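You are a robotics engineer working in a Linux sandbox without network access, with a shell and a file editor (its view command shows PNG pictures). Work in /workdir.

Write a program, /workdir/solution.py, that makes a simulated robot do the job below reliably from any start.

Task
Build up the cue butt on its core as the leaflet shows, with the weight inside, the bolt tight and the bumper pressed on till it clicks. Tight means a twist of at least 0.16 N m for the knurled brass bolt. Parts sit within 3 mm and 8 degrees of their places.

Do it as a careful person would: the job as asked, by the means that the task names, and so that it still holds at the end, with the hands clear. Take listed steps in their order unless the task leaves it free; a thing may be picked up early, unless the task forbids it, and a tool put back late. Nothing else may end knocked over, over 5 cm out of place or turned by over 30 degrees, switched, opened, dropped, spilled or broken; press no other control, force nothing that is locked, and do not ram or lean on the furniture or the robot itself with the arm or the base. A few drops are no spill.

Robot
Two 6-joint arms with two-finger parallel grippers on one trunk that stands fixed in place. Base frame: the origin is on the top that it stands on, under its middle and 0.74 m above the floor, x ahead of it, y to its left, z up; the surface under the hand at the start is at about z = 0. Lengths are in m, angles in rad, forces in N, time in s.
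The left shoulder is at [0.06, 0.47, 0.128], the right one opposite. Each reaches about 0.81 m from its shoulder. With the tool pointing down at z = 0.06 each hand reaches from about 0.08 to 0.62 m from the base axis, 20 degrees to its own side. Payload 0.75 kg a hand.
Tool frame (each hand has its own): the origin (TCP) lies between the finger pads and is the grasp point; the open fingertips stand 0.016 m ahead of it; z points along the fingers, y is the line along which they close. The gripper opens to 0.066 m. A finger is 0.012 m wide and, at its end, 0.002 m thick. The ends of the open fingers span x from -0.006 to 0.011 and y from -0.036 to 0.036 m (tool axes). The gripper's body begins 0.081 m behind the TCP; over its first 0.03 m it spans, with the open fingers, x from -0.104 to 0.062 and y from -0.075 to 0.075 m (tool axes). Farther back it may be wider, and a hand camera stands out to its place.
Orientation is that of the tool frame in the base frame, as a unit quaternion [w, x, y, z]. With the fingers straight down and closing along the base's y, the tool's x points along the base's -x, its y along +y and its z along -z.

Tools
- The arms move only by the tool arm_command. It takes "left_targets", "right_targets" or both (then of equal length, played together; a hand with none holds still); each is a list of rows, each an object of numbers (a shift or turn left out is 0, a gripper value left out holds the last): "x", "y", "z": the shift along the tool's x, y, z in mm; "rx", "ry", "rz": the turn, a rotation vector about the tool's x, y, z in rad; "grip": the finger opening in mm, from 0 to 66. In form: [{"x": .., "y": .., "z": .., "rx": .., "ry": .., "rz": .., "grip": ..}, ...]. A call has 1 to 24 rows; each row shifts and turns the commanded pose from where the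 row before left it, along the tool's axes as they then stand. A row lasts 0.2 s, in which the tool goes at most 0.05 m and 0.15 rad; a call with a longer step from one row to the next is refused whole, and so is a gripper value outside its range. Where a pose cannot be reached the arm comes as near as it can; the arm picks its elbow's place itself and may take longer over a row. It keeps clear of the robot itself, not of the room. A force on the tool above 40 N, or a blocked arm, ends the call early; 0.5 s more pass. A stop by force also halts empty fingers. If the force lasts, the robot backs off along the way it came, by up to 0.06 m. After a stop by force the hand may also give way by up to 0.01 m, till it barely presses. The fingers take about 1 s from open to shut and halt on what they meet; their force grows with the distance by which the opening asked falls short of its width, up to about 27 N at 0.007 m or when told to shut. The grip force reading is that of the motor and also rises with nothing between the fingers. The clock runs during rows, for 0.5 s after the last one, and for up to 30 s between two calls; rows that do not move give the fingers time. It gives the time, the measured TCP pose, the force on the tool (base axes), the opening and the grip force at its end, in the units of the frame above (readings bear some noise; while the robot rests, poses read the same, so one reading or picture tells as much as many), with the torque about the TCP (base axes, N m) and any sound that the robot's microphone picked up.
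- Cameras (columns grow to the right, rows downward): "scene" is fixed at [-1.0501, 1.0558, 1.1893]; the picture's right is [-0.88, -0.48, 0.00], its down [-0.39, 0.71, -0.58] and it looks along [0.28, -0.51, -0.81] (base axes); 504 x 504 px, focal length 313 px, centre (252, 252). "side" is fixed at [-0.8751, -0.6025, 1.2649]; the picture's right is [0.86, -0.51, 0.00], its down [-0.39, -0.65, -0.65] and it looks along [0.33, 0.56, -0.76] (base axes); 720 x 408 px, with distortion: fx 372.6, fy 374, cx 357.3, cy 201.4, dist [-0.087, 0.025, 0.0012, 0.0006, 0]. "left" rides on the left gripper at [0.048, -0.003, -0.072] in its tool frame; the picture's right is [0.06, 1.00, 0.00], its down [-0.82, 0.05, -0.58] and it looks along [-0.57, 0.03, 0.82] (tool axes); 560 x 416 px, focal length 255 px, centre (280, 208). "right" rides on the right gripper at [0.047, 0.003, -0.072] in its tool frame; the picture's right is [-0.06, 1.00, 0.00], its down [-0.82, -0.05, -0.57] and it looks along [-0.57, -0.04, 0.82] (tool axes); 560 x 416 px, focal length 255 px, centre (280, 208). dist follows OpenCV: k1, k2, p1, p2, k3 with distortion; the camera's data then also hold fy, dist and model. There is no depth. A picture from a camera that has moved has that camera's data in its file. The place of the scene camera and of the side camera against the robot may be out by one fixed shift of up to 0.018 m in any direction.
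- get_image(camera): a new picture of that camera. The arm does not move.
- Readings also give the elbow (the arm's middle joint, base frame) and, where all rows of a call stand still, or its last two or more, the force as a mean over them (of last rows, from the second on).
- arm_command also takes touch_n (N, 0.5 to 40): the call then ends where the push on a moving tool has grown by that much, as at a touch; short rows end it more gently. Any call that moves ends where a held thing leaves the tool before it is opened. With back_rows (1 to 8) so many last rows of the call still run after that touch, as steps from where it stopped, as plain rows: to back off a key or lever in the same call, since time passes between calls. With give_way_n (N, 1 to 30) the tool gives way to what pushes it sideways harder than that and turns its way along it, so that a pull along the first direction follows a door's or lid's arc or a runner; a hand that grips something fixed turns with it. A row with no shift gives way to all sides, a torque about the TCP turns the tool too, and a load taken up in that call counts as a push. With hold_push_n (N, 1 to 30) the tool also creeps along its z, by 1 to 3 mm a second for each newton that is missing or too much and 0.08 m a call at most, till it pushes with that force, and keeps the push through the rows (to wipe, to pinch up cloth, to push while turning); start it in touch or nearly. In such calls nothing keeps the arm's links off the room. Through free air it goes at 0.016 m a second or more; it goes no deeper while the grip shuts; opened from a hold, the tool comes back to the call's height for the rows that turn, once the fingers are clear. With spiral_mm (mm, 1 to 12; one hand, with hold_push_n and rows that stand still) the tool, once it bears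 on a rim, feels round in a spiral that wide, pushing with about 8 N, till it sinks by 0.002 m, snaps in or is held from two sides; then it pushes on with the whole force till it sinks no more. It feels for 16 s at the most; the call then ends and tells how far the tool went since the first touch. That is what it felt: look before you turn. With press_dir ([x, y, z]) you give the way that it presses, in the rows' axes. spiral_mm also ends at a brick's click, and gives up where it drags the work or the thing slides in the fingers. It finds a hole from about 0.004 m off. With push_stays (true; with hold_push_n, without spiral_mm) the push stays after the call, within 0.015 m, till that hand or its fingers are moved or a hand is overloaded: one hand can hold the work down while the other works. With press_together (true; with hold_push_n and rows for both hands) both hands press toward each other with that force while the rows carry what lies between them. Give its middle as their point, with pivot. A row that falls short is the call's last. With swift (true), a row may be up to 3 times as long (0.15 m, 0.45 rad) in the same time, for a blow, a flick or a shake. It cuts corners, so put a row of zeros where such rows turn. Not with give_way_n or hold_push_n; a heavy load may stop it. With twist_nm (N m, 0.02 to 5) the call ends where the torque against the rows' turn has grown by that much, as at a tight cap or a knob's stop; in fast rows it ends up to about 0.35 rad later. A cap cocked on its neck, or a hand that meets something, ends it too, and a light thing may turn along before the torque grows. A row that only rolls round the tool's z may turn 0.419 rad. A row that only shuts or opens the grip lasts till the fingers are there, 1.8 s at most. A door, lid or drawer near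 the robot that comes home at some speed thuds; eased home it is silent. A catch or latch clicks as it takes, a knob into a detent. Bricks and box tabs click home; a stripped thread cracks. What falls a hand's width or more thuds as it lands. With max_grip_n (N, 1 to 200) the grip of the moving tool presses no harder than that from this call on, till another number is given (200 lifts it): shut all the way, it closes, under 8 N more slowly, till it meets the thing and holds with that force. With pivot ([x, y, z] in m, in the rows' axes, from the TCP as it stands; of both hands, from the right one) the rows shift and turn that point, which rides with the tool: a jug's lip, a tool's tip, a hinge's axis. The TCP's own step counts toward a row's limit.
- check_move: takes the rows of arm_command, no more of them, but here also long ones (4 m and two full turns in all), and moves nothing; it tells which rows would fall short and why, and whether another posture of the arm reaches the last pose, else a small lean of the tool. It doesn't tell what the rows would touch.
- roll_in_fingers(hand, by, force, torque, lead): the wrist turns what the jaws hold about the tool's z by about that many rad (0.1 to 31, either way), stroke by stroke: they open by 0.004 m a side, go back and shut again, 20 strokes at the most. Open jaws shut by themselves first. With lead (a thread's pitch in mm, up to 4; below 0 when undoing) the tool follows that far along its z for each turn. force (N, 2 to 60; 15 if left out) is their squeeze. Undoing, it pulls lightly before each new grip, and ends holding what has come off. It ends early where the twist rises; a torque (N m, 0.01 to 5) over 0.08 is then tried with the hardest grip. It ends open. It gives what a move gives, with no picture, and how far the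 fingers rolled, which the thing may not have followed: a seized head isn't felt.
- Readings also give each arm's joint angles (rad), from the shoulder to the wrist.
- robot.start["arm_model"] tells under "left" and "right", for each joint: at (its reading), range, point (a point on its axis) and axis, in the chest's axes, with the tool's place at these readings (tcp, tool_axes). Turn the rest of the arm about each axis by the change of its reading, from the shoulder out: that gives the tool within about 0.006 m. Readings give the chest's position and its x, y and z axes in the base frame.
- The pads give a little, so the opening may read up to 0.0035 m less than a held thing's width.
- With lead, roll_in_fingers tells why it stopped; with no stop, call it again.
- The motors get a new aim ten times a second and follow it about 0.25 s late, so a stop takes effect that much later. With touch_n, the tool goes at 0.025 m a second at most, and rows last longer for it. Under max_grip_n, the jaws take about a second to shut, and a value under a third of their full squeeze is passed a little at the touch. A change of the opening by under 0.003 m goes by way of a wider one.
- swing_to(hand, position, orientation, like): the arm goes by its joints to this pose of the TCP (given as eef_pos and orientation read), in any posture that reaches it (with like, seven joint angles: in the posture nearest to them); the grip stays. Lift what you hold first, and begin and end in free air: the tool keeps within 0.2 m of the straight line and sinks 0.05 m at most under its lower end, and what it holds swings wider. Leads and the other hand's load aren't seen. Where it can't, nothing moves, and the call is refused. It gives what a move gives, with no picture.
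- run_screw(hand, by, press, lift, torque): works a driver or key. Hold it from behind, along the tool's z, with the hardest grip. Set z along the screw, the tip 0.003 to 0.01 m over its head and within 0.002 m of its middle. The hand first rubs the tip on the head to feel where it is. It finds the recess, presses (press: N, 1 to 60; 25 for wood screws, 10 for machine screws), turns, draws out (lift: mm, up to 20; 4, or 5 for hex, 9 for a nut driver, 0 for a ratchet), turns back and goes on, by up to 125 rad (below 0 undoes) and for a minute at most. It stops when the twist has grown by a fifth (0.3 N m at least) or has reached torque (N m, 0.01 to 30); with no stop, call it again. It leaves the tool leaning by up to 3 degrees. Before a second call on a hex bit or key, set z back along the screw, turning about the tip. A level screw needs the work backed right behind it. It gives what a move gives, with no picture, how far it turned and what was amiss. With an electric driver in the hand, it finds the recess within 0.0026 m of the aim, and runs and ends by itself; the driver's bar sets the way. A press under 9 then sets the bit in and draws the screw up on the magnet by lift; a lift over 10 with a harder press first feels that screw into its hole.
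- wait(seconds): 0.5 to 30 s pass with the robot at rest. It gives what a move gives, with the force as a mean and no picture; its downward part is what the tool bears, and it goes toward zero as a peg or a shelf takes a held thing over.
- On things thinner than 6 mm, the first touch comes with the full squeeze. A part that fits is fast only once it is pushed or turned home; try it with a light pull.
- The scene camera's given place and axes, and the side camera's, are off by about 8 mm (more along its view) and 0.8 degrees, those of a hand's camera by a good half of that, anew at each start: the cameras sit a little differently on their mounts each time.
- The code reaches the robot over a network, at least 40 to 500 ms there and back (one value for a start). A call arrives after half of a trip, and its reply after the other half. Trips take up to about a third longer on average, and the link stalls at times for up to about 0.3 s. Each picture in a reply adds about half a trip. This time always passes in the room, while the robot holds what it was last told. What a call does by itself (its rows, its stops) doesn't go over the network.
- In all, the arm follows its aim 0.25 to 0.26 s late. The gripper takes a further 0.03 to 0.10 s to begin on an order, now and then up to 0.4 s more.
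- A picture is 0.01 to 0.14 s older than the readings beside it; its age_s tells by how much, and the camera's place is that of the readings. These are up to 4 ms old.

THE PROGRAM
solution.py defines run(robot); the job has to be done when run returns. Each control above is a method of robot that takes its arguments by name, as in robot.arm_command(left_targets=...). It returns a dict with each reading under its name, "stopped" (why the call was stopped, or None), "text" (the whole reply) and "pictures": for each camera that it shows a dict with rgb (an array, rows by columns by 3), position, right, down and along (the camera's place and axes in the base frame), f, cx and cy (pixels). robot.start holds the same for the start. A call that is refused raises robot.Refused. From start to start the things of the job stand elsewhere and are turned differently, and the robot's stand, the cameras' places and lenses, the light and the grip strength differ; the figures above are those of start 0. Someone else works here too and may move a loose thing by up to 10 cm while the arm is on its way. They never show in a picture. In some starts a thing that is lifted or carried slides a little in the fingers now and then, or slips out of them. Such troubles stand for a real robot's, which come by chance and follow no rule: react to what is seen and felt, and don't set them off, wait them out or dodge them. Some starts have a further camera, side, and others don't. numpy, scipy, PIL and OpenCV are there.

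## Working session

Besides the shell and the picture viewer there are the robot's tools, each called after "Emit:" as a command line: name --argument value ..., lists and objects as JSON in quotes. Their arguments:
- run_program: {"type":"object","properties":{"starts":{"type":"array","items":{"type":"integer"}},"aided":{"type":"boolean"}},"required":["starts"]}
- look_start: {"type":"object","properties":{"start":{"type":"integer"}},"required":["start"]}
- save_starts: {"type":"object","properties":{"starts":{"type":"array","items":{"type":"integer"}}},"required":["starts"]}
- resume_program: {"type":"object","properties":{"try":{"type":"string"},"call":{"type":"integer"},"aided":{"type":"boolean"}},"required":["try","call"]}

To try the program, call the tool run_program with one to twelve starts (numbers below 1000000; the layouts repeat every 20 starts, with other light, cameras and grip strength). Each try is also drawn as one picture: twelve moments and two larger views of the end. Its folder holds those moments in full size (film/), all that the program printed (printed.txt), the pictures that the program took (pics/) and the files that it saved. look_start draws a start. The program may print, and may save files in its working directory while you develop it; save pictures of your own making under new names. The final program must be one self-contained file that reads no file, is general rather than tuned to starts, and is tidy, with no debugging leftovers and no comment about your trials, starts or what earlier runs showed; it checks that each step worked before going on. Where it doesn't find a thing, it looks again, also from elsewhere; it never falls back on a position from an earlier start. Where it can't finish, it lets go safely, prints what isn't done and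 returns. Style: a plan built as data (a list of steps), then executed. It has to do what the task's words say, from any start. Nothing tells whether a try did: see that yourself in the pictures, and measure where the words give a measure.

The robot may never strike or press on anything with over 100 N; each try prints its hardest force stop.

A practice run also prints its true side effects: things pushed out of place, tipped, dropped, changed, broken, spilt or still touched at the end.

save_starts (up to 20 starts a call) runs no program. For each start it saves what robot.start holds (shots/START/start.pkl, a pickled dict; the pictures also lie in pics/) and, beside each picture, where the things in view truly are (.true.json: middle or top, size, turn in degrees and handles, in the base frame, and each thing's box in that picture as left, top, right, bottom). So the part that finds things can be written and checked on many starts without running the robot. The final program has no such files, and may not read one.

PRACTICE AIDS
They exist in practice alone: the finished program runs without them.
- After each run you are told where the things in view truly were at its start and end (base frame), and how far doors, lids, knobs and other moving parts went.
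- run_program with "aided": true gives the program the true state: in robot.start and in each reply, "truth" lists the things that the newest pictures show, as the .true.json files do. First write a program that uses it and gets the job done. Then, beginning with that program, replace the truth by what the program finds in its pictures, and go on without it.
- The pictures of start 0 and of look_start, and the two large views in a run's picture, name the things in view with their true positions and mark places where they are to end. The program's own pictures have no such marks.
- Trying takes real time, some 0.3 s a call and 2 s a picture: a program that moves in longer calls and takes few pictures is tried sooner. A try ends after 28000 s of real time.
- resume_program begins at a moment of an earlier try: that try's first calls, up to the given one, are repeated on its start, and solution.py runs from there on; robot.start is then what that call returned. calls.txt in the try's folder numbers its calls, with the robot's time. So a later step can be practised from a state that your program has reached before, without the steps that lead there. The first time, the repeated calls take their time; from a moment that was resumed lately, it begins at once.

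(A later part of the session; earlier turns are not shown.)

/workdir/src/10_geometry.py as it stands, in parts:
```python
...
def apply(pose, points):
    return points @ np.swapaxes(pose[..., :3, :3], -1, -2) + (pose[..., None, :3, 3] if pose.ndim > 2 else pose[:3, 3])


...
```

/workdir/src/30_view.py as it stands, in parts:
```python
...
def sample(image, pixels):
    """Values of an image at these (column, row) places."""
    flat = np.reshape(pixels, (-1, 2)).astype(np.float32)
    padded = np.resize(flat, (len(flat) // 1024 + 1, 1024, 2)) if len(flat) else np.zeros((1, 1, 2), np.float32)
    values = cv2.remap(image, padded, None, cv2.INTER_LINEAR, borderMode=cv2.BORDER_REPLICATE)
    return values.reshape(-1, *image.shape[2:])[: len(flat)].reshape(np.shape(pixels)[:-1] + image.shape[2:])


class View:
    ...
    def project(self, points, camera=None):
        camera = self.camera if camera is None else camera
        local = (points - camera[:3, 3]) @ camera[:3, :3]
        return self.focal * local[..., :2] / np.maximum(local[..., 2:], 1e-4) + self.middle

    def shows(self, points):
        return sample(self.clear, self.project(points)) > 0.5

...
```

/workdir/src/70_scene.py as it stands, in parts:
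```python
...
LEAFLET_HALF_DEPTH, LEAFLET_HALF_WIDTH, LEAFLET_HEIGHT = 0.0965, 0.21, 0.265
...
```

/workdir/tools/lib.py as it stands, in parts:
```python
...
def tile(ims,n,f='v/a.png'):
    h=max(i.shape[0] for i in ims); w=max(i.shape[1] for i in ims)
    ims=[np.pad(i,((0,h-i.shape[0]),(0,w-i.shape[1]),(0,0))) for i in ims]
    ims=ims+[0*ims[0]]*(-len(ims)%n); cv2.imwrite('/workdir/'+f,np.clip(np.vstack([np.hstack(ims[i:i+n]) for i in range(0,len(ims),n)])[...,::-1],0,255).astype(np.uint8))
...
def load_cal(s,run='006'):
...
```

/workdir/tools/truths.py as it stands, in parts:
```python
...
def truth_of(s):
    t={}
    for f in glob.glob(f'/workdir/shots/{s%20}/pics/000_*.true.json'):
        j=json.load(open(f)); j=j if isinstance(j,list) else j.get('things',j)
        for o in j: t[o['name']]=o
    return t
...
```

```bash
cd /workdir; cat src/70_scene.py src/80_search.py
```

```text
# ---------------------------------------------------------------------------- room and clearance

LEAFLET_HALF_DEPTH, LEAFLET_HALF_WIDTH, LEAFLET_HEIGHT = 0.0965, 0.21, 0.265
LEAFLET_FACE = unit(np.array([LEAFLET_HEIGHT, LEAFLET_HALF_DEPTH]))
MAST_POLE = np.array([[0.0, 0.0, 0.09], [-0.17, 0.0, 0.59]])
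MAST_FOOT = turned((51, 0, 58), (42, 58, 120))
ARM_BASE = turned((105, 0, 12), (72, 12, 85), (50, 85, 170))
PEDESTAL = turned((12.5, 0, 8), (7.5, 8, 11))
# What stands fast on the board: the rings' pedestals and two sockets.
BOARD_STANDS = [(x, y, PEDESTAL) for x, y, *_ in BOARD_RINGS]
BOARD_STANDS += [(-0.05, -0.24, turned((10, 0, 12), rims=[(6, 12)])), (0.07, -0.13, turned((10, 0, 12), rims=[(5, 12)]))]
# The hand's body as boxes in the tool's frame, each from its lowest to its highest corner.
HAND_BOXES = MM * np.array(
    [
        [[-36, -75, -115], [36, 75, -75]],
        [[-35, -35, -220], [35, 35, -115]],
        [[-106, -25, -135], [-36, 25, -81]],
        [[36, -25, -105], [64, 25, -68]],
    ]
)
# A finger's section: z, least and greatest x, thickness.
FINGER = MM * np.array([[-75, -33, 28, 40], [-9, -11.5, 13, 12.5], [16, -3, 8, 2]])


def box_points(low, high, spacing):
    counts = np.ceil((high - low) / spacing).astype(int)
    cells = np.indices(counts + 1).reshape(3, -1).T
    return low + (high - low) * cells[np.any((cells == 0) | (cells == counts), axis=1)] / counts


BODY_POINTS = np.vstack([box_points(low, high, 25 * MM) for low, high in HAND_BOXES])


def finger_points(width):
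    points = []
    for z in MM * np.array([16, 10, 3, -5, -15, -28, -42, -58]):
        low, high, thickness = (np.interp(z, FINGER[:, 0], FINGER[:, k]) for k in (1, 2, 3))
        xs = np.linspace(low, high, 3)
        points += [(x, side * (width / 2 + y), z) for x in xs for y in (0, thickness) for side in (1, -1)]
    return np.array(points)


class Scene:
    """What is known of the bench, and how far a hand is from all that."""

    def __init__(self, arms):
        self.board = self.leaflet = None  # their frames
        self.things = []
        self.fixtures = [Thing("mast", Place(np.zeros(3)), MAST_FOOT)]
        self.fixtures += [Thing("base", Place(arm.shoulder * [1, 1, 0]), ARM_BASE) for arm in arms]

    def set_board(self, board):
        self.board = board
        self.fixtures += [Thing("stand", Place(apply(board, np.array([x, y, BOARD_TOP]))), s) for x, y, s in BOARD_STANDS]

    def find(self, kind):
        return [thing for thing in self.things if thing.kind == kind]

    def board_distance(self, points):
        beyond = np.abs((points - self.board[:3, 3]) @ self.board[:3, :2]) - BOARD_HALF
        return length(np.maximum(beyond, 0)) + np.minimum(beyond.max(axis=-1), 0)

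    def ground(self, points):
        """The height of the table, the board or a ring's pedestal under these points."""
        on_pedestal = length((points[..., None, :] - apply(self.board, RING_MIDDLES))[..., :2]).min(axis=-1) < 13 * MM
        return np.where(on_pedestal, PEDESTAL_TOP, BOARD_TOP * (self.board_distance(points) < 0))

    def leaflet_distance(self, points):
        x, y, z = np.moveaxis(np.abs((points - self.leaflet[:3, 3]) @ self.leaflet[:3, :3]), -1, 0)
        face = (x - LEAFLET_HALF_DEPTH) * LEAFLET_FACE[0] + z * LEAFLET_FACE[1]
        face, end = np.maximum(face, z - LEAFLET_HEIGHT), y - LEAFLET_HALF_WIDTH
        return np.hypot(np.maximum(face, 0), np.maximum(end, 0)) + np.minimum(np.maximum(face, end), 0)

    def distance(self, points, skip=(), ground=True):
        """How far each point is from the nearest obstacle; good up to some centimetres."""
        nearest = np.minimum(self.leaflet_distance(points) - 2 * MM, distance_to_segment(points, *MAST_POLE) - 24 * MM)
        if ground:
            above = points[..., 2] - BOARD_TOP
            board = np.where(above > 0, np.hypot(above, np.maximum(self.board_distance(points), 0)), above)
            board = np.where(above > 0, board, np.maximum(board, self.board_distance(points)))
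            nearest = np.minimum(nearest, np.minimum(points[..., 2], board))
        for thing in self.things + self.fixtures:
            reach = np.hypot(thing.shape.radius, thing.shape.height / 2) + 0.04
            near = np.all(np.abs(points - thing.middle) < reach, axis=-1)
            if thing not in skip and near.any():
                nearest[near] = np.minimum(nearest[near], thing.distance(points[near]))
        return nearest

    def clearance(self, arm, q, width=None, load=None, skip=()):
        """The least room about the arm at each of these joint angles.

        The hand's body needs more room than the fingers do, and counts as that much nearer.
        """
        elbow, wrist, tool = arm.links(q)
        pose = tool @ arm.slack
        fingers = finger_points(arm.width if width is None else width)
        if load is not None:
            fingers = np.vstack([fingers, load.skin()])
        forearm = elbow[:, None] + np.linspace(0, 1.1, 9)[:, None] * (wrist - elbow)[:, None]
        points = np.concatenate([apply(pose, np.vstack([fingers, BODY_POINTS])), forearm], axis=1)
        girth = np.repeat([0, 4 * MM, 42 * MM], [len(fingers), len(BODY_POINTS), 9])
        return (self.distance(points, skip) - girth).min(axis=1)

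    def route(self, arm, goal):
        """Joint angles, one set a row, along a free way to the goal."""
        start = arm.joints
        end_room = self.clearance(arm, np.array([start, goal]), load=arm.load)

        def leg(a, b):
            count = int(max(np.abs(b - a).max() / 0.13, length((b - a)[:3]) / 0.085)) + 1
            return a + (b - a) * np.arange(1, count + 1)[:, None] / count

        def free(a, b):
            q = a + (b - a) * np.linspace(0, 1, 2 * len(leg(a, b)) + 2)[:, None]
            gone = length(arm.pose_at(q)[:, None, :3, 3] - arm.pose_at(np.array([start, goal]))[:, :3, 3])
            needed = np.minimum((end_room - 2 * MM + 0.15 * gone).min(axis=1), 25 * MM)
            return np.all(self.clearance(arm, q, load=arm.load) >= needed)

        def raised(q, height):
            """Higher up, and drawn in toward the shoulder as far as that takes."""
            pose = arm.pose_at(q)
            inward = (arm.shoulder - pose[:3, 3]) * [1, 1, 0]
            options = arm.joints_for(shifted(pose, height * Z + np.linspace(0, 0.5, 11)[:, None] * inward))
            return next((option for option in options if arm.room(option) > 0), q)

        heights = (0.04, 0.09, 0.15, 0.22, 0.28)
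        firsts = [q for q in [start] + [raised(start, h) for h in heights] if free(start, q)]
        lasts = [q for q in [goal] + [raised(goal, h) for h in heights] if free(q, goal)]
        ways = [[start, a, b, goal] for a in firsts for b in lasts]
        high = [np.r_[q[0], -0.15, 1.35, 0, 1.8, q[5]] for q in (start, goal)]
        ways += [[start, a, *via, b, goal] for a in firsts for b in lasts for via in (high[:1], high[1:], high)]
        for way in sorted(ways, key=lambda way: length(np.diff(way, axis=0)[:, :5]).sum()):
            if all(free(a, b) for a, b in zip(way[1:-2], way[2:-1])):
                return np.vstack([leg(a, b) for a, b in zip(way, way[1:]) if a is not b])
        raise Setback(f"no free way for the {arm.side} arm")

    def travel(self, arm, pose, **options):
        arm.follow(self.route(arm, arm.joints_for(pose)), **options)


# ------------------------------------------------------------------------------- finding things

CELL = 3 * MM
BENCH = np.stack(np.mgrid[-0.15:0.66:CELL, -0.51:0.51:CELL, 0:1], axis=-1)[:, :, 0]  # the table, as a grid
PAPER, GREEN = np.array([-0.08, -0.18]), np.array([-0.33, -0.03])  # redness and yellowness
# Brightness, redness, yellowness and mottling of each kind of thing, and how widely they vary.
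LOOKS = {
    "black ring": ((-0.8, -0.05, -0.13, 0.05), (0.35, 0.05, 0.08, 0.08)),
    "checked ring": ((-0.35, -0.02, -0.04, 0.5), (0.3, 0.05, 0.09, 0.25)),
    "red ring": ((-0.35, 0.6, -0.12, 0.03), (0.3, 0.22, 0.08, 0.08)),
    "blue ring": ((-0.2, -0.38, -0.53, 0.03), (0.25, 0.12, 0.1, 0.08)),
    "sleeve": ((-0.42, 0.33, 0.25, 0.03), (0.33, 0.1, 0.15, 0.08)),
    "cap": ((0.2, -0.07, -0.17, 0.02), (0.22, 0.03, 0.04, 0.08)),
    "weight": ((-0.25, 0.02, -0.04, 0.06), (0.3, 0.06, 0.08, 0.1)),
    "bolt": ((-0.25, 0.03, 0.16, 0.05), (0.35, 0.06, 0.13, 0.1)),
    "bumper": ((-1.2, -0.02, -0.1, 0.03), (0.3, 0.06, 0.08, 0.08)),
}


def attitudes():
    """Directions that a loose thing's axis may have, upright first."""
    axes = []
    for tilt in np.linspace(0, np.pi, 9):
        count = max(1, round(24 * np.sin(tilt)))
        axes += list(np.cos(tilt) * Z + np.sin(tilt) * heading(2 * np.pi * np.arange(count) / count))
    return axes


def likeness(view, chroma, tolerance):
    return np.exp(-0.5 * (length(view.tones(view.rgb)[..., 1:] - chroma) / tolerance) ** 2).astype(np.float32)


def find_leaflet(views):
    """The leaflet's frame: the one that has paper just inside its front face and none just outside."""
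    papers = [cv2.GaussianBlur((2 * likeness(view, PAPER, 0.06) - 1) * view.clear, (0, 0), 2) for view in views]
    best, span = np.array([0.52, 0.0, 0.0]), np.array([0.2, 0.3, 0.5])
    for band in (0.03, 0.012, 0.005):
        rises, sides = np.linspace(0.1, 0.9, 6), np.linspace(-0.19, 0.19, 12)
        inside = [(band / 0.28, y) for y in sides] + [(k, s * (LEAFLET_HALF_WIDTH - band)) for k in rises for s in (1, -1)]
        outside = [(k, s * (LEAFLET_HALF_WIDTH + band)) for k in rises for s in (1, -1)]
        points = [(LEAFLET_HALF_DEPTH * (k - 1), y, LEAFLET_HEIGHT * k) for k, y in inside + outside]
        points += [(-LEAFLET_HALF_DEPTH - band, y, 0) for y in sides]
        tried = best + span * np.mgrid[-1:1:17j, -1:1:17j, -1:1:13j].reshape(3, -1).T
        points = apply(level_frame(*tried.T), np.array(points))
        paper = sum(sample(paper, view.project(points)) for paper, view in zip(papers, views))
        score = paper[:, : len(inside)].sum(axis=1) - paper[:, len(inside) :].sum(axis=1)
        best, span = tried[score.argmax()], span * 0.22
    if np.maximum(paper[score.argmax(), : len(inside)], 0).sum() < 8:
        raise Setback("the leaflet was not seen")
    return level_frame(*best)


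def fill(mask, view, points, value, margin=0):
    """Paint the convex outline of these points, as the view shows it, into a mask."""
    depth = (points - view.eye) @ view.camera[:3, 2]
    near, far = points[depth <= 0.02], points[depth > 0.02]
    share = (0.021 - depth[depth <= 0.02, None]) / (depth[depth > 0.02] - depth[depth <= 0.02, None])
    points = np.vstack([far, (near[:, None] + share[..., None] * (far - near[:, None])).reshape(-1, 3)])
    if len(far):
        hull = cv2.convexHull(np.round(view.project(points)).astype(np.int32))
        cv2.fillConvexPoly(mask, hull, value)
        if margin:
            cv2.polylines(mask, [hull], True, value, 2 * margin + 1)


def bare_ground(scene, view, things):
    """For each pixel: 1 if it should show the table, 2 the board, 0 something else that is known."""
    ground = np.ones(view.clear.shape, np.uint8)
    corners = np.array([[-1, -1, 0], [1, -1, 0], [1, 1, 0], [-1, 1, 0]])
    bottom = corners * [*BOARD_HALF, 0]
    fill(ground, view, apply(scene.board, np.vstack([bottom, bottom + BOARD_TOP * Z])), 0, 2)
    fill(ground, view, apply(scene.board, corners * [*(BOARD_HALF - 3 * MM), 0] + BOARD_TOP * Z), 2)
    ridge = np.array([[0, s * LEAFLET_HALF_WIDTH, LEAFLET_HEIGHT] for s in (1, -1)])
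    fill(ground, view, apply(scene.leaflet, np.vstack([corners * [LEAFLET_HALF_DEPTH, LEAFLET_HALF_WIDTH, 0], ridge])), 0, 3)
    fill(ground, view, np.vstack([end + 0.027 * corners for end in MAST_POLE]), 0)
    for thing in [*things, *scene.fixtures]:
        for radius, *heights in thing.shape.drums:
            fill(ground, view, np.vstack([thing.place.point(h) + radius * thing.spokes(16) for h in heights]), 0, 2)
    return ground * (view.clear > 0)


def oddness(view, ground):
    """How unlike the wood round it each pixel of the ground is, and whether there is such wood."""
    tones = view.tones(cv2.GaussianBlur(view.rgb, (0, 0), 0.7)).astype(np.float32) * np.float32([0.25, 1, 1])
    odd, wooden = np.zeros(ground.shape, np.float32), np.zeros(ground.shape, np.float32)
    for label, chroma in ((1, [0.13, 0.09]), (2, [0, 0])):
        region = np.float32(ground == label)
        weights = region * (length(tones[..., 1:] - chroma) < 0.13)
        for _ in range(2):
            total = cv2.blur(weights, (45, 45))
            unlike = length(tones - cv2.blur(tones * weights[..., None], (45, 45)) / (total[..., None] + 1e-6))
            weights = np.float32(region * (unlike < 0.07))
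        odd += region * np.minimum(unlike, 0.25)
        wooden += region * (total > 0.3 * cv2.blur(region, (45, 45)))
    return odd, wooden


def from_above(views, maps, weights, height):
    """A weighted mean, over the views, of maps of their pixels, on the bench's grid at some height."""
    total = count = 0
    for view, values, weight in zip(views, maps, weights):
        pixels = view.project(BENCH + height * Z)
        weight = sample(weight, pixels) * np.minimum(0.3 / length(BENCH - view.eye), 1.3) ** 4
        total, count = total + weight * sample(values, pixels), count + weight
    return np.float32(total / (count + 0.1)), count


def find_holder(scene, views):
    """Find the holder by its green foot, then measure it."""
    usable = [np.float32(bare_ground(scene, view, []) > 0) for view in views]
    green, _ = from_above(views, [likeness(view, GREEN, 0.1) for view in views], usable, 0.02)
    green = cv2.GaussianBlur(green, (0, 0), 0.03 / CELL)
    if green.max() > 0.15:
        spot = BENCH[np.unravel_index(green.argmax(), green.shape)]
        views = best_views(views, spot, [], 5)
        _, holder = max(match(scene, Thing("holder", Place(spot)), [Z], views), key=lambda found: found[0])
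        holder = fit(holder, views, (0.01, MM, 0.3 * DEG))
        if max(agreement(holder, view)[0] for view in views) > 0.4:
            return holder
    raise Setback("the holder was not seen")


def odd_spots(scene, views):
    """Places where something unknown seems to be, plainest first, and how well each cell has been seen."""
    maps, usable = zip(*(oddness(view, bare_ground(scene, view, scene.things)) for view in views))
    maps = [np.log(cv2.GaussianBlur(odd, (0, 0), 1) / 0.05 + 0.3) for odd in maps]
    heights = np.array([7, 18, 29, 40]) * MM
    layers, seen = zip(*(from_above(views, maps, usable, height) for height in heights))
    layers = np.array([cv2.GaussianBlur(layer, (0, 0), 0.8) for layer in layers])
    strength, spots = layers.max(axis=0), []
    while strength.max() > 0.25 and len(spots) < 30:
        cell = np.unravel_index(strength.argmax(), strength.shape)
        spot = BENCH[cell] + Z * heights[layers[:, cell[0], cell[1]].argmax()]
        if scene.distance(spot[None], ground=False)[0] > 3 * MM:
            spots.append(spot)
        strength[length(BENCH - BENCH[cell]) < 0.024] = 0
    return spots, seen[1]


def best_views(views, point, blockers, count=3):
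    """The nearest few views that show a point and what is close about it."""
    about_it = point + 0.014 * np.array([X, -X, Y, -Y, Z, 0 * Z])
    shown = [(visible(about_it, view, blockers).mean(), view) for view in views]
    shown.sort(key=lambda entry: length(point - entry[1].eye) / (entry[0] + 0.01) ** 2)
    return [view for share, view in shown[:count] if share > 0.45]


def match(scene, thing, axes, views, within=0.024):
    """For each direction of its axis: the best place for a thing near where it is, and a rough score."""
    steps = np.arange(-within, within + 1e-6, 2.4 * MM)
    middles = thing.middle * [1, 1, 0] + np.array([(x, y, 0) for x in steps for y in steps])
    maps = [view.edges(max(1, round(1.5 * MM * view.focal / length(thing.middle - view.eye)))) for view in views]
    levels, at_edge = scene.ground(middles), np.abs(scene.board_distance(middles)) < 0.02
    for axis in axes:
        model = thing.at(Place(-axis * thing.shape.height / 2, axis))
        propped = at_edge & (0.1 < abs(axis[2]) < 0.99)
        tried = middles + Z * (levels * ~propped - model.skin(16)[:, 2].min())[:, None]
        model, score = model.at(Place(model.place.foot + tried[len(tried) // 2], axis)), 0
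        for view, edges in zip(views, maps):
            points, tangents = outline(model, view, framed=False)
            normals = view.normals(points, tangents)
            facing = np.round(np.arctan2(normals[:, 1], normals[:, 0]) * 8 / np.pi).astype(int) % 8
            pixels = np.round(view.project(points + (tried - model.middle)[:, None])).astype(int)
            values = edges[facing, np.clip(pixels[..., 1], 0, edges.shape[1] - 1), np.clip(pixels[..., 0], 0, edges.shape[2] - 1)]
            score = score + (values - 0.3).sum(axis=1) / np.sqrt(len(points) + 1)
        yield np.max(score), model.at(Place(tried[np.argmax(score)] - axis * thing.shape.height / 2, axis))


def colour_misfit(thing, view, blockers=()):
    """How many times its usual spread a thing's colour is off, in this view."""
    tones = view.tones(sample(view.rgb, view.project(coat(thing, view, blockers))))
    if len(tones) < 6:
        return 1.5
    usual, spread = LOOKS[thing.kind]
    return length((np.r_[np.median(tones, axis=0), np.median(np.abs(np.diff(tones[:, 0])))] - usual) / spread)


def merit(thing, views, blockers=()):
    """How sure it is that the thing is there: from 0.25 up it is likely, 0.6 is as good as it gets."""
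    shares, counts = np.array([agreement(thing, view, blockers) for view in views]).T
    misfits = np.array([colour_misfit(thing, view, blockers) for view in views])
    return np.average(shares - 0.1 * np.clip(misfits - 1.5, 0, 6), weights=counts + 1e-6)


def identify(scene, spot, kinds, views, blockers, within=0.024):
    """The thing of one of these kinds that best explains what the views show near a spot, and its merit."""
    best = (-np.inf, -np.inf, None)
    for kind in kinds:
        thing = Thing(kind, Place(spot - Z * SHAPES[kind].height / 2))
        axes = [axis for axis in attitudes() if axis[2] > -0.01 or kind in ("bolt", "bumper")]
        upright, *others = match(scene, thing, axes, views, within)
        for _, guess in [upright, *sorted(others, key=lambda found: -found[0])[:5]]:
            level = abs(guess.place.axis[2]) > 0.99
            guess = fit(guess, views, (0.01, MM, 0.5 * DEG) if level else (0.01, 3 * MM, 0.2), blockers)
            worth = merit(guess, views, blockers)
            size = sum(agreement(guess, view, blockers)[1] for view in views)
            best = max(best, ((worth - 0.15 + 0.05 * level) * np.sqrt(size), worth, guess), key=lambda entry: entry[0])
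    return best[2], best[1]
```

```bash
cd /workdir; cat dev/rec.py dev/truth.py dev/e6.py tools/lib.py tools/t10.py tools/truths.py
```

```text
# ---- development wrapper ----
import pickle as _pk, time as _tm, traceback as _tb
class _Rec:
    def __init__(s, robot):
        s._r = robot; s.start = robot.start; s.Refused = robot.Refused
        s.log = [dict(kind='start', res=robot.start)]; s.tag = None; s.n = 0; s.t = 0
    def __getattr__(s, name):
        def call(**k):
            res = getattr(s._r, name)(**k); s.n += 1; s.t = res.get('time_s', s.t)
            keep = {a: b for a, b in res.items() if a != 'pictures'}
            keep['pictures'] = {c: {a: b for a, b in p.items() if a != 'rgb'} for c, p in (res.get('pictures') or {}).items()}
            s.log.append(dict(kind=name, n=s.n, args=k, res=keep, tag=s.tag))
            if 'truth' in res: s.truth = res['truth']
            return res
        return call
    def save(s):
        s.log[0] = dict(kind='start', res={**s.start, 'pictures': {c: {a: b for a, b in p.items() if a != 'rgb'} for c, p in s.start['pictures'].items()}})
        _pk.dump(s.log, open('log.pkl', 'wb'))
_run = run
def run(robot):
    global REC
    REC = _Rec(robot); t = _tm.time()
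    try: _run(REC)
    except Exception: print(_tb.format_exc())
    finally:
        REC.save(); print('wall', round(_tm.time() - t), 'cpu', round(_tm.process_time()), 'calls', REC.n, 'sim', REC.t)
KIND={'butt core holder':'holder','black ring':'black ring','checked ring':'checked ring','red ring':'red ring','blue ring':'blue ring','brown burl sleeve':'sleeve','white butt cap':'cap','steel balance weight':'weight','knurled brass bolt':'bolt','rubber bumper':'bumper'}
def truth_scene(arms,truth):
    sc=Scene(arms)
    for o in truth:
        c=np.array(o['centre'])
        if 'board' in o['name']: sc.board=level_frame(c[0],c[1],(o['yaw']+90)*DEG)
        elif 'leaflet' in o['name']: sc.leaflet=level_frame(c[0],c[1],(o['yaw']+90)*DEG)
        else: k=KIND[o['name']]; sc.things.append(Thing(k,Place(c-Z*SHAPES[k].height/2)))
    return sc
def run(robot):
    np.set_printoptions(precision=1,suppress=True)
    arms=[Arm(robot,s) for s in('left','right')]; sc=truth_scene(arms,robot.start['truth']); rng=np.random.default_rng(1)
    for a in arms:
        a.anchor(); sc.travel(a,frame(downward(0),[.3,.45*a.sign,.3]))
    for a in arms:
        E=[]; n=0
        while n<36:
            tgt=apply(sc.board,np.array([-.02,.16*a.sign,.01])+rng.uniform(-.04,.04,3)*[1,1,0])
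            R=downward(rng.uniform(-np.pi,np.pi),rng.uniform(-.6,.4)); d=rng.uniform(.08,.24)
            T=frame(R,tgt-R@np.array([0.01,0,d])); q=a.joints_for(T)
            if a.room(q)<.05 or q[1]<-.3 or sc.clearance(a,q[None])[0]<.035: continue
            try: sc.travel(a,T)
            except Setback as e: print(e); continue
            n+=1; E.append((a.pose-T)[:3,3]/MM); robot.tag=('rand',n); a.look()
            if n%12==0:
                S=[]
                for k in range(6):
                    b=rng.choice([-1,1],6)*.03; a.follow([q+b,q+b,q]); robot.tag=('same',n,b); a.look(); S.append(length((a.pose-T)[:3,3])/MM)
                m=robot.n; a.settle(T,T[:3,2]); print(np.array(S),'settle',robot.n-m,(inverse(T)@a.pose)[:3,3]/MM)
        print(a.side,'rms',np.sqrt(np.mean(np.square(E),0)),a.lag*1e3)
        sc.travel(a,frame(downward(0),[.3,.45*a.sign,.3]))
import pickle,sys,glob,time,os
import numpy as np
if os.path.exists('/workdir/v/a.png'): os.remove('/workdir/v/a.png')
for f in sorted(glob.glob('/workdir/src/*.py')): exec(compile(open(f).read(),f,'exec'))
np.set_printoptions(precision=2,suppress=True,linewidth=200)
def load(d):
    log=pickle.load(open(d+'/log.pkl','rb'))
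    files={c:iter(sorted(glob.glob(f'{d}/pics/*_{c}.png'),key=lambda f:int(os.path.basename(f).split('_')[0]))) for c in('left','right')}
    def rgb(n,c): return cv2.imread(next(files[c]))[...,::-1].copy()
    class R: start=log[0]['res']
    arms={s:Arm(R,s) for s in('left','right')}; views=[]; truth={}
    for e in log:
        r=e['res']
        if 'left_width' in r:
            for a in arms.values(): a.note(r)
        for o in r.get('truth',[]):
            if not any(length(np.subtract(o['centre'],p['centre']))<.004 for p in truth.setdefault(o['name'],[])): truth[o['name']].append(o)
        for c,p in (r.get('pictures') or {}).items():
            if c in arms:
                v=View(arms[c],{**p,'rgb':rgb(e.get('n',0),c)}); v.tag=e.get('tag'); v.n=e.get('n',0); v.truth=r.get('truth'); views.append(v)
    return log,list(arms.values()),views,truth
def tile(ims,n,f='v/a.png'):
    h=max(i.shape[0] for i in ims); w=max(i.shape[1] for i in ims)
    ims=[np.pad(i,((0,h-i.shape[0]),(0,w-i.shape[1]),(0,0))) for i in ims]
    ims=ims+[0*ims[0]]*(-len(ims)%n); cv2.imwrite('/workdir/'+f,np.clip(np.vstack([np.hstack(ims[i:i+n]) for i in range(0,len(ims),n)])[...,::-1],0,255).astype(np.uint8))
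def dots(im,px,c=(0,255,0),k=1,o=0):
    for p in np.reshape(px,(-1,2)):
        p=np.round((p-o+.5)*k-.5).astype(int)
        if 0<=p[0]<im.shape[1] and 0<=p[1]<im.shape[0]: im[p[1],p[0]]=c
    return im
def load_old(d):
    log=pickle.load(open(d+'/log.pkl','rb'))
    class R: start={**pickle.load(open('/workdir/shots/2/start.pkl','rb')),**log[0]['res']}
    arms={s:Arm(R,s) for s in('left','right')}; views=[]
    for c in arms: v=View(arms[c],R.start['pictures'][c]); v.tag=None; views.append(v)
    for e in log:
        if e['kind']=='pic':
            a=arms[e['cam']]; a.note(e['last']); v=View(a,e['res']['pictures'][e['cam']]); v.tag=e['tag']; views.append(v)
    return list(arms.values()),views,R.start['truth']
exec(open('/workdir/dev/truth.py').read())
def unwrap(v,place,rs,z,n=90):
    u,w=across(place.axis); d=unit((v.eye-place.foot)-dot(v.eye-place.foot,place.axis)*place.axis); e=np.cross(place.axis,d)
    a=np.arange(n)*2*np.pi/n; P=place.point(z)+rs[:,None,None]*(np.cos(a)[:,None]*d+np.sin(a)[:,None]*e)
    return sample(v.rgb,v.project(P))
def show(thing,v,size=110,k=3,blockers=(),mark=True):
    c=v.project(thing.middle); o=np.round(c-size/2).astype(int); im=cv2.getRectSubPix(v.rgb,(size,size),tuple(map(float,o+(size-1)/2))); im=cv2.resize(im,None,fx=k,fy=k,interpolation=cv2.INTER_CUBIC)
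    im=255*(np.clip(im,0,255)/255)**.75
    if mark:
        px=v.project(outline(thing,v,blockers)[0])
        for d in((0,0),(1/k,0),(0,1/k),(1/k,1/k)): dots(im,px+d,(0,255,0),k,o)
    return im
def load_cal(s,run='006'):
    log,arms,views,truth=load(f'runs/{run}_start{s}'); *C,B=pickle.load(open(f'v/c{run}_{s}.pkl','rb'))
    for a,c in zip(arms,C): a.offset,a.slack,a.mount=c
    for v in views: v.refresh()
    T=[o for l in truth.values() for o in l]; sc=truth_scene(arms,T); D=B@inverse(sc.board)
    calibrate_colours(arms,views,B); sc.things=[t.moved(D) for t in sc.things]; sc.set_board(B); sc.leaflet=D@sc.leaflet
    for t,o in zip(sc.things,[o for o in T if o['name'] in KIND]): t.true_tilt=o['tilt']
    return arms,views,sc
from lib import *
for s in sys.argv[1:]:
    arms,views,ts=load_cal(s); t=time.time(); sc=Scene(arms); sc.set_board(ts.board)
    sc.leaflet=find_leaflet(views); D=inverse(ts.leaflet)@sc.leaflet; h=find_holder(sc,views); sc.things=[h]
    print(s,'leaf',D[:2,3]/MM,round(np.arctan2(D[1,0],D[0,0])/DEG,1),'holder',(h.middle-ts.find('holder')[0].middle)/MM,round(time.time()-t,1))
    sc.things+=[u for u in ts.things if 'ring' in u.kind]
    spots,seen=odd_spots(sc,views); o=[]
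    for p in spots:
        u=min(ts.things,key=lambda u:length(u.middle-p)); d=length((u.middle-p)[:2]); o.append(f'{u.kind}{d/MM:.0f}' if d<.03 else '(%d,%d)'%tuple(p[:2]*100))
    print('  ',round(time.time()-t,1),*o)
import json,glob,numpy as np
def truth_of(s):
    t={}
    for f in glob.glob(f'/workdir/shots/{s%20}/pics/000_*.true.json'):
        j=json.load(open(f)); j=j if isinstance(j,list) else j.get('things',j)
        for o in j: t[o['name']]=o
    return t
if __name__=='__main__':
  np.set_printoptions(precision=3,suppress=True)
  for s in range(20):
    t=truth_of(s); f=lambda k:('%s %.2f %.2f'%(k.split()[-1][:4],*t[k]['centre'][:2])+(' T%d'%t[k]['tilt'] if t[k].get('tilt') else '')) if k in t else '?'
    print(s,'|'.join(f(k) for k in('cue butt board','butt core holder','cue butt leaflet','brown burl sleeve','white butt cap','steel balance weight','knurled brass bolt','rubber bumper')))
```

View /workdir/start0/pics/000_side.png

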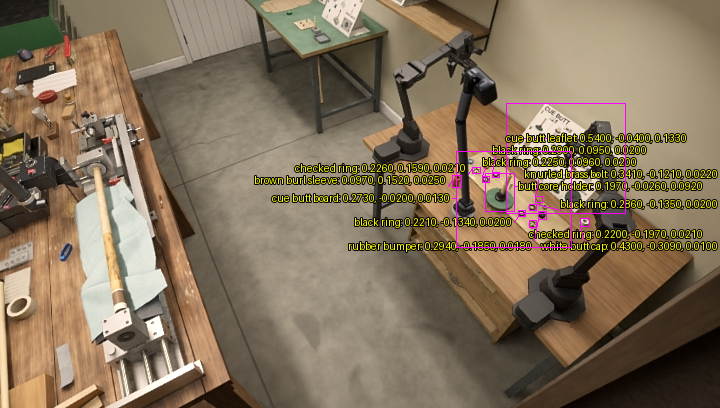

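```bash
cd /workdir; python tools/truths.py; python - <<'E'
import sys; sys.path.insert(0,'tools')
from truths import *
import json
for k,o in truth_of(2).items(): print(o)
E
ls runs/006_start0 runs/006_start0/film | head -40; ls shots/0 shots/0/pics
```

```text
0 boar 0.27 -0.02|hold 0.20 -0.03|leaf 0.54 -0.04|slee 0.10 0.15|cap 0.43 -0.31|weig 0.29 -0.00|bolt 0.34 -0.12|bump 0.29 -0.18
1 ?|hold 0.19 -0.07|?|slee 0.24 0.25|cap 0.28 0.03 T21|weig 0.29 0.08|?|bump 0.06 -0.09 T21
2 boar 0.32 0.04|hold 0.30 0.04|leaf 0.60 0.03|slee 0.34 0.38|cap 0.41 0.01|weig 0.42 0.23|bolt 0.39 -0.24|bump 0.16 0.07
3 ?|hold 0.07 -0.27|leaf 0.45 0.13|slee 0.16 0.05|cap 0.24 -0.12|weig 0.05 0.18|bolt 0.24 0.09|bump 0.28 -0.24
4 boar 0.22 -0.01|hold 0.20 -0.01|leaf 0.47 0.11|slee 0.06 0.10|cap 0.32 -0.24 T25|weig 0.26 -0.35|bolt 0.30 -0.33|bump 0.35 -0.04 T169
5 ?|hold 0.21 -0.00|?|slee 0.14 0.25|cap 0.18 -0.35|weig 0.26 -0.31|?|bump 0.30 -0.38
6 boar 0.17 0.08|hold 0.16 0.08|leaf 0.44 0.16|slee 0.17 0.38|cap 0.23 -0.18|weig 0.26 0.08|bolt 0.26 -0.10|bump 0.32 -0.15
7 boar 0.17 0.09|hold 0.15 0.09|leaf 0.42 0.13|slee 0.18 0.34|cap 0.09 -0.24|weig -0.07 -0.03|bolt 0.06 -0.12|bump 0.27 -0.17 T23
8 boar 0.32 0.04|hold 0.31 0.04|leaf 0.58 0.04|slee 0.39 0.34 T90|cap 0.09 -0.07|weig 0.14 0.09|bolt 0.40 -0.27|bump 0.39 -0.10
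9 boar 0.17 0.09|hold 0.15 0.09|leaf 0.42 -0.03|slee 0.02 0.11|cap 0.14 -0.24|weig 0.27 0.14|bolt 0.24 0.08|bump 0.03 -0.19
10 boar 0.32 0.04|hold 0.26 0.05|leaf 0.56 -0.03|slee 0.40 0.01|cap 0.41 -0.21|weig 0.37 -0.27|bolt 0.38 -0.24 T62|bump 0.40 -0.16
11 boar 0.22 0.04|hold 0.20 0.03|leaf 0.49 0.07|slee 0.30 0.15|cap 0.01 -0.14|weig 0.27 -0.17|bolt 0.23 -0.28|bump 0.32 -0.05 T23
12 boar 0.27 0.04|hold 0.25 0.04|leaf 0.54 -0.05|slee 0.10 0.16|cap 0.10 -0.25|weig 0.39 0.17|bolt 0.36 -0.15|bump 0.27 -0.28
13 boar 0.32 0.04|hold 0.30 0.04|leaf 0.58 0.13|slee 0.14 0.05|cap 0.20 0.03|weig 0.44 0.00 T90|bolt 0.20 -0.12|bump 0.31 -0.28
14 boar 0.32 0.04|hold 0.30 0.04|leaf 0.59 0.01|slee 0.40 0.08|cap 0.34 -0.24 T25|weig 0.44 -0.13 T90|bolt 0.42 -0.21|bump 0.15 -0.24
15 boar 0.32 0.04|hold 0.30 0.04|leaf 0.60 0.04|slee 0.54 0.32|cap 0.42 0.12 T28|weig 0.38 -0.05|?|bump 0.15 -0.01
16 boar 0.22 -0.06|hold 0.20 -0.06|leaf 0.50 -0.07|slee 0.35 0.02 T90|cap 0.11 -0.20 T26|?|bolt 0.28 -0.39|bump 0.29 -0.34 T24
17 boar 0.22 -0.01|hold 0.20 -0.01|leaf 0.49 0.04|slee 0.28 0.33|cap 0.06 -0.13|weig 0.15 -0.09|bolt 0.22 -0.32|bump 0.33 0.04 T18
18 boar 0.32 0.04|hold 0.30 0.04|leaf 0.56 0.04|slee 0.15 0.14|cap 0.19 -0.00|weig 0.11 -0.08|bolt 0.43 -0.19 T90|bump 0.45 -0.25
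19 boar 0.22 -0.01|hold 0.20 -0.01|leaf 0.47 0.01|slee 0.35 0.15 T90|cap 0.35 -0.32|weig 0.30 -0.20|bolt 0.32 -0.09|bump 0.09 -0.03
{'name': 'butt core holder', 'centre': [0.303, 0.04, 0.092], 'size': [0.124, 0.124, 0.165], 'yaw': -90.0, 'tilt': 0, 'foot_top_z': [0.009, 0.174], 'box': [0, 0, 210, 124]}
{'name': 'black ring', 'centre': [0.333, -0.075, 0.02], 'size': [0.03, 0.03, 0.005], 'yaw': -90.0, 'tilt': 0, 'foot_top_z': [0.017, 0.022]}
{'name': 'checked ring', 'centre': [0.268, -0.138, 0.021], 'size': [0.03, 0.03, 0.008], 'yaw': -90.0, 'tilt': 0, 'foot_top_z': [0.017, 0.025]}
{'name': 'brown burl sleeve', 'centre': [0.338, 0.379, 0.025], 'size': [0.03, 0.03, 0.05], 'yaw': -156.0, 'tilt': 0, 'foot_top_z': [0.0, 0.05], 'box': [447, 77, 510, 119]}
{'name': 'red ring', 'centre': [0.333, 0.218, 0.02], 'size': [0.03, 0.03, 0.005], 'yaw': -90.0, 'tilt': 0, 'foot_top_z': [0.017, 0.022], 'box': [312, 74, 342, 107]}
{'name': 'white butt cap', 'centre': [0.407, 0.011, 0.019], 'size': [0.03, 0.03, 0.02], 'yaw': -1.0, 'tilt': 0, 'foot_top_z': [0.009, 0.029], 'box': [123, 143, 158, 162]}
{'name': 'steel balance weight', 'centre': [0.421, 0.235, 0.02], 'size': [0.01, 0.01, 0.04], 'yaw': 113.0, 'tilt': 0, 'foot_top_z': [0.0, 0.04], 'box': [324, 157, 339, 178]}
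{'name': 'knurled brass bolt', 'centre': [0.391, -0.241, 0.013], 'size': [0.024, 0.024, 0.026], 'yaw': -85.0, 'tilt': 0, 'foot_top_z': [0.0, 0.026]}
{'name': 'rubber bumper', 'centre': [0.161, 0.07, 0.009], 'size': [0.031, 0.031, 0.018], 'yaw': 70.0, 'tilt': 0, 'foot_top_z': [0.0, 0.018]}
{'name': 'blue ring', 'centre': [0.288, 0.281, 0.02], 'size': [0.03, 0.03, 0.005], 'yaw': -90.0, 'tilt': 0, 'foot_top_z': [0.017, 0.022], 'box': [381, 19, 417, 59]}
{'name': 'cue butt board', 'centre': [0.318, 0.04, 0.013], 'size': [0.54, 0.19, 0.025], 'yaw': -90.0, 'tilt': 0, 'foot_top_z': [0.0, 0.025], 'box': [0, 0, 434, 161]}
{'name': 'cue butt leaflet', 'centre': [0.604, 0.026, 0.133], 'size': [0.42, 0.193, 0.265], 'yaw': -84.0, 'tilt': 0, 'foot_top_z': [0.0, 0.265], 'box': [0, 204, 352, 416]}
runs/006_start0:
calls.txt
film
film.png
log.pkl
pics
printed.txt
solution.py

runs/006_start0/film:
00_0s.png
01_6s.png
02_21s.png
03_27s.png
04_32s.png
05_45s.png
06_51s.png
07_66s.png
08_72s.png
09_77s.png
10_91s.png
11_95s.png
shots/0:
pics
start.pkl

shots/0/pics:
000_left.json
000_left.png
000_left.true.json
000_right.json
000_right.png
000_right.true.json
000_scene.json
000_scene.png
000_scene.true.json
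000_side.json
000_side.png
000_side.true.json
```

```bash
cd /workdir; ls v | head -80; cat > tools/t11.py <<'E'
from lib import *
arms,views,sc=load_cal(0)
# rectify leaflet from best view
W,H=840,560
y=np.linspace(.21,-.21,W); k=np.linspace(1,0,H)
P=np.stack(np.broadcast_arrays(LEAFLET_HALF_DEPTH*(k[:,None]-1),y[None],LEAFLET_HEIGHT*k[:,None]),-1)
P=apply(sc.leaflet,P.reshape(-1,3)).reshape(H,W,3)
best=max(views,key=lambda v:v.shows(P[::20,::20]).mean())
tile([sample(best.rgb,best.project(P))],1)
E
python tools/t11.py
```

```text
b.png
c006_0.pkl
c006_1.pkl
c006_10.pkl
c006_3.pkl
c006_4.pkl
c006_5.pkl
c006_6.pkl
c006_7.pkl
c006_8.pkl
c006_9.pkl
c5.pkl
cal.pkl
m0.png
m1.png
m12.pkl
m2.pkl
m2.png
m3.png
m4.png
m8.pkl
o1
o2
```

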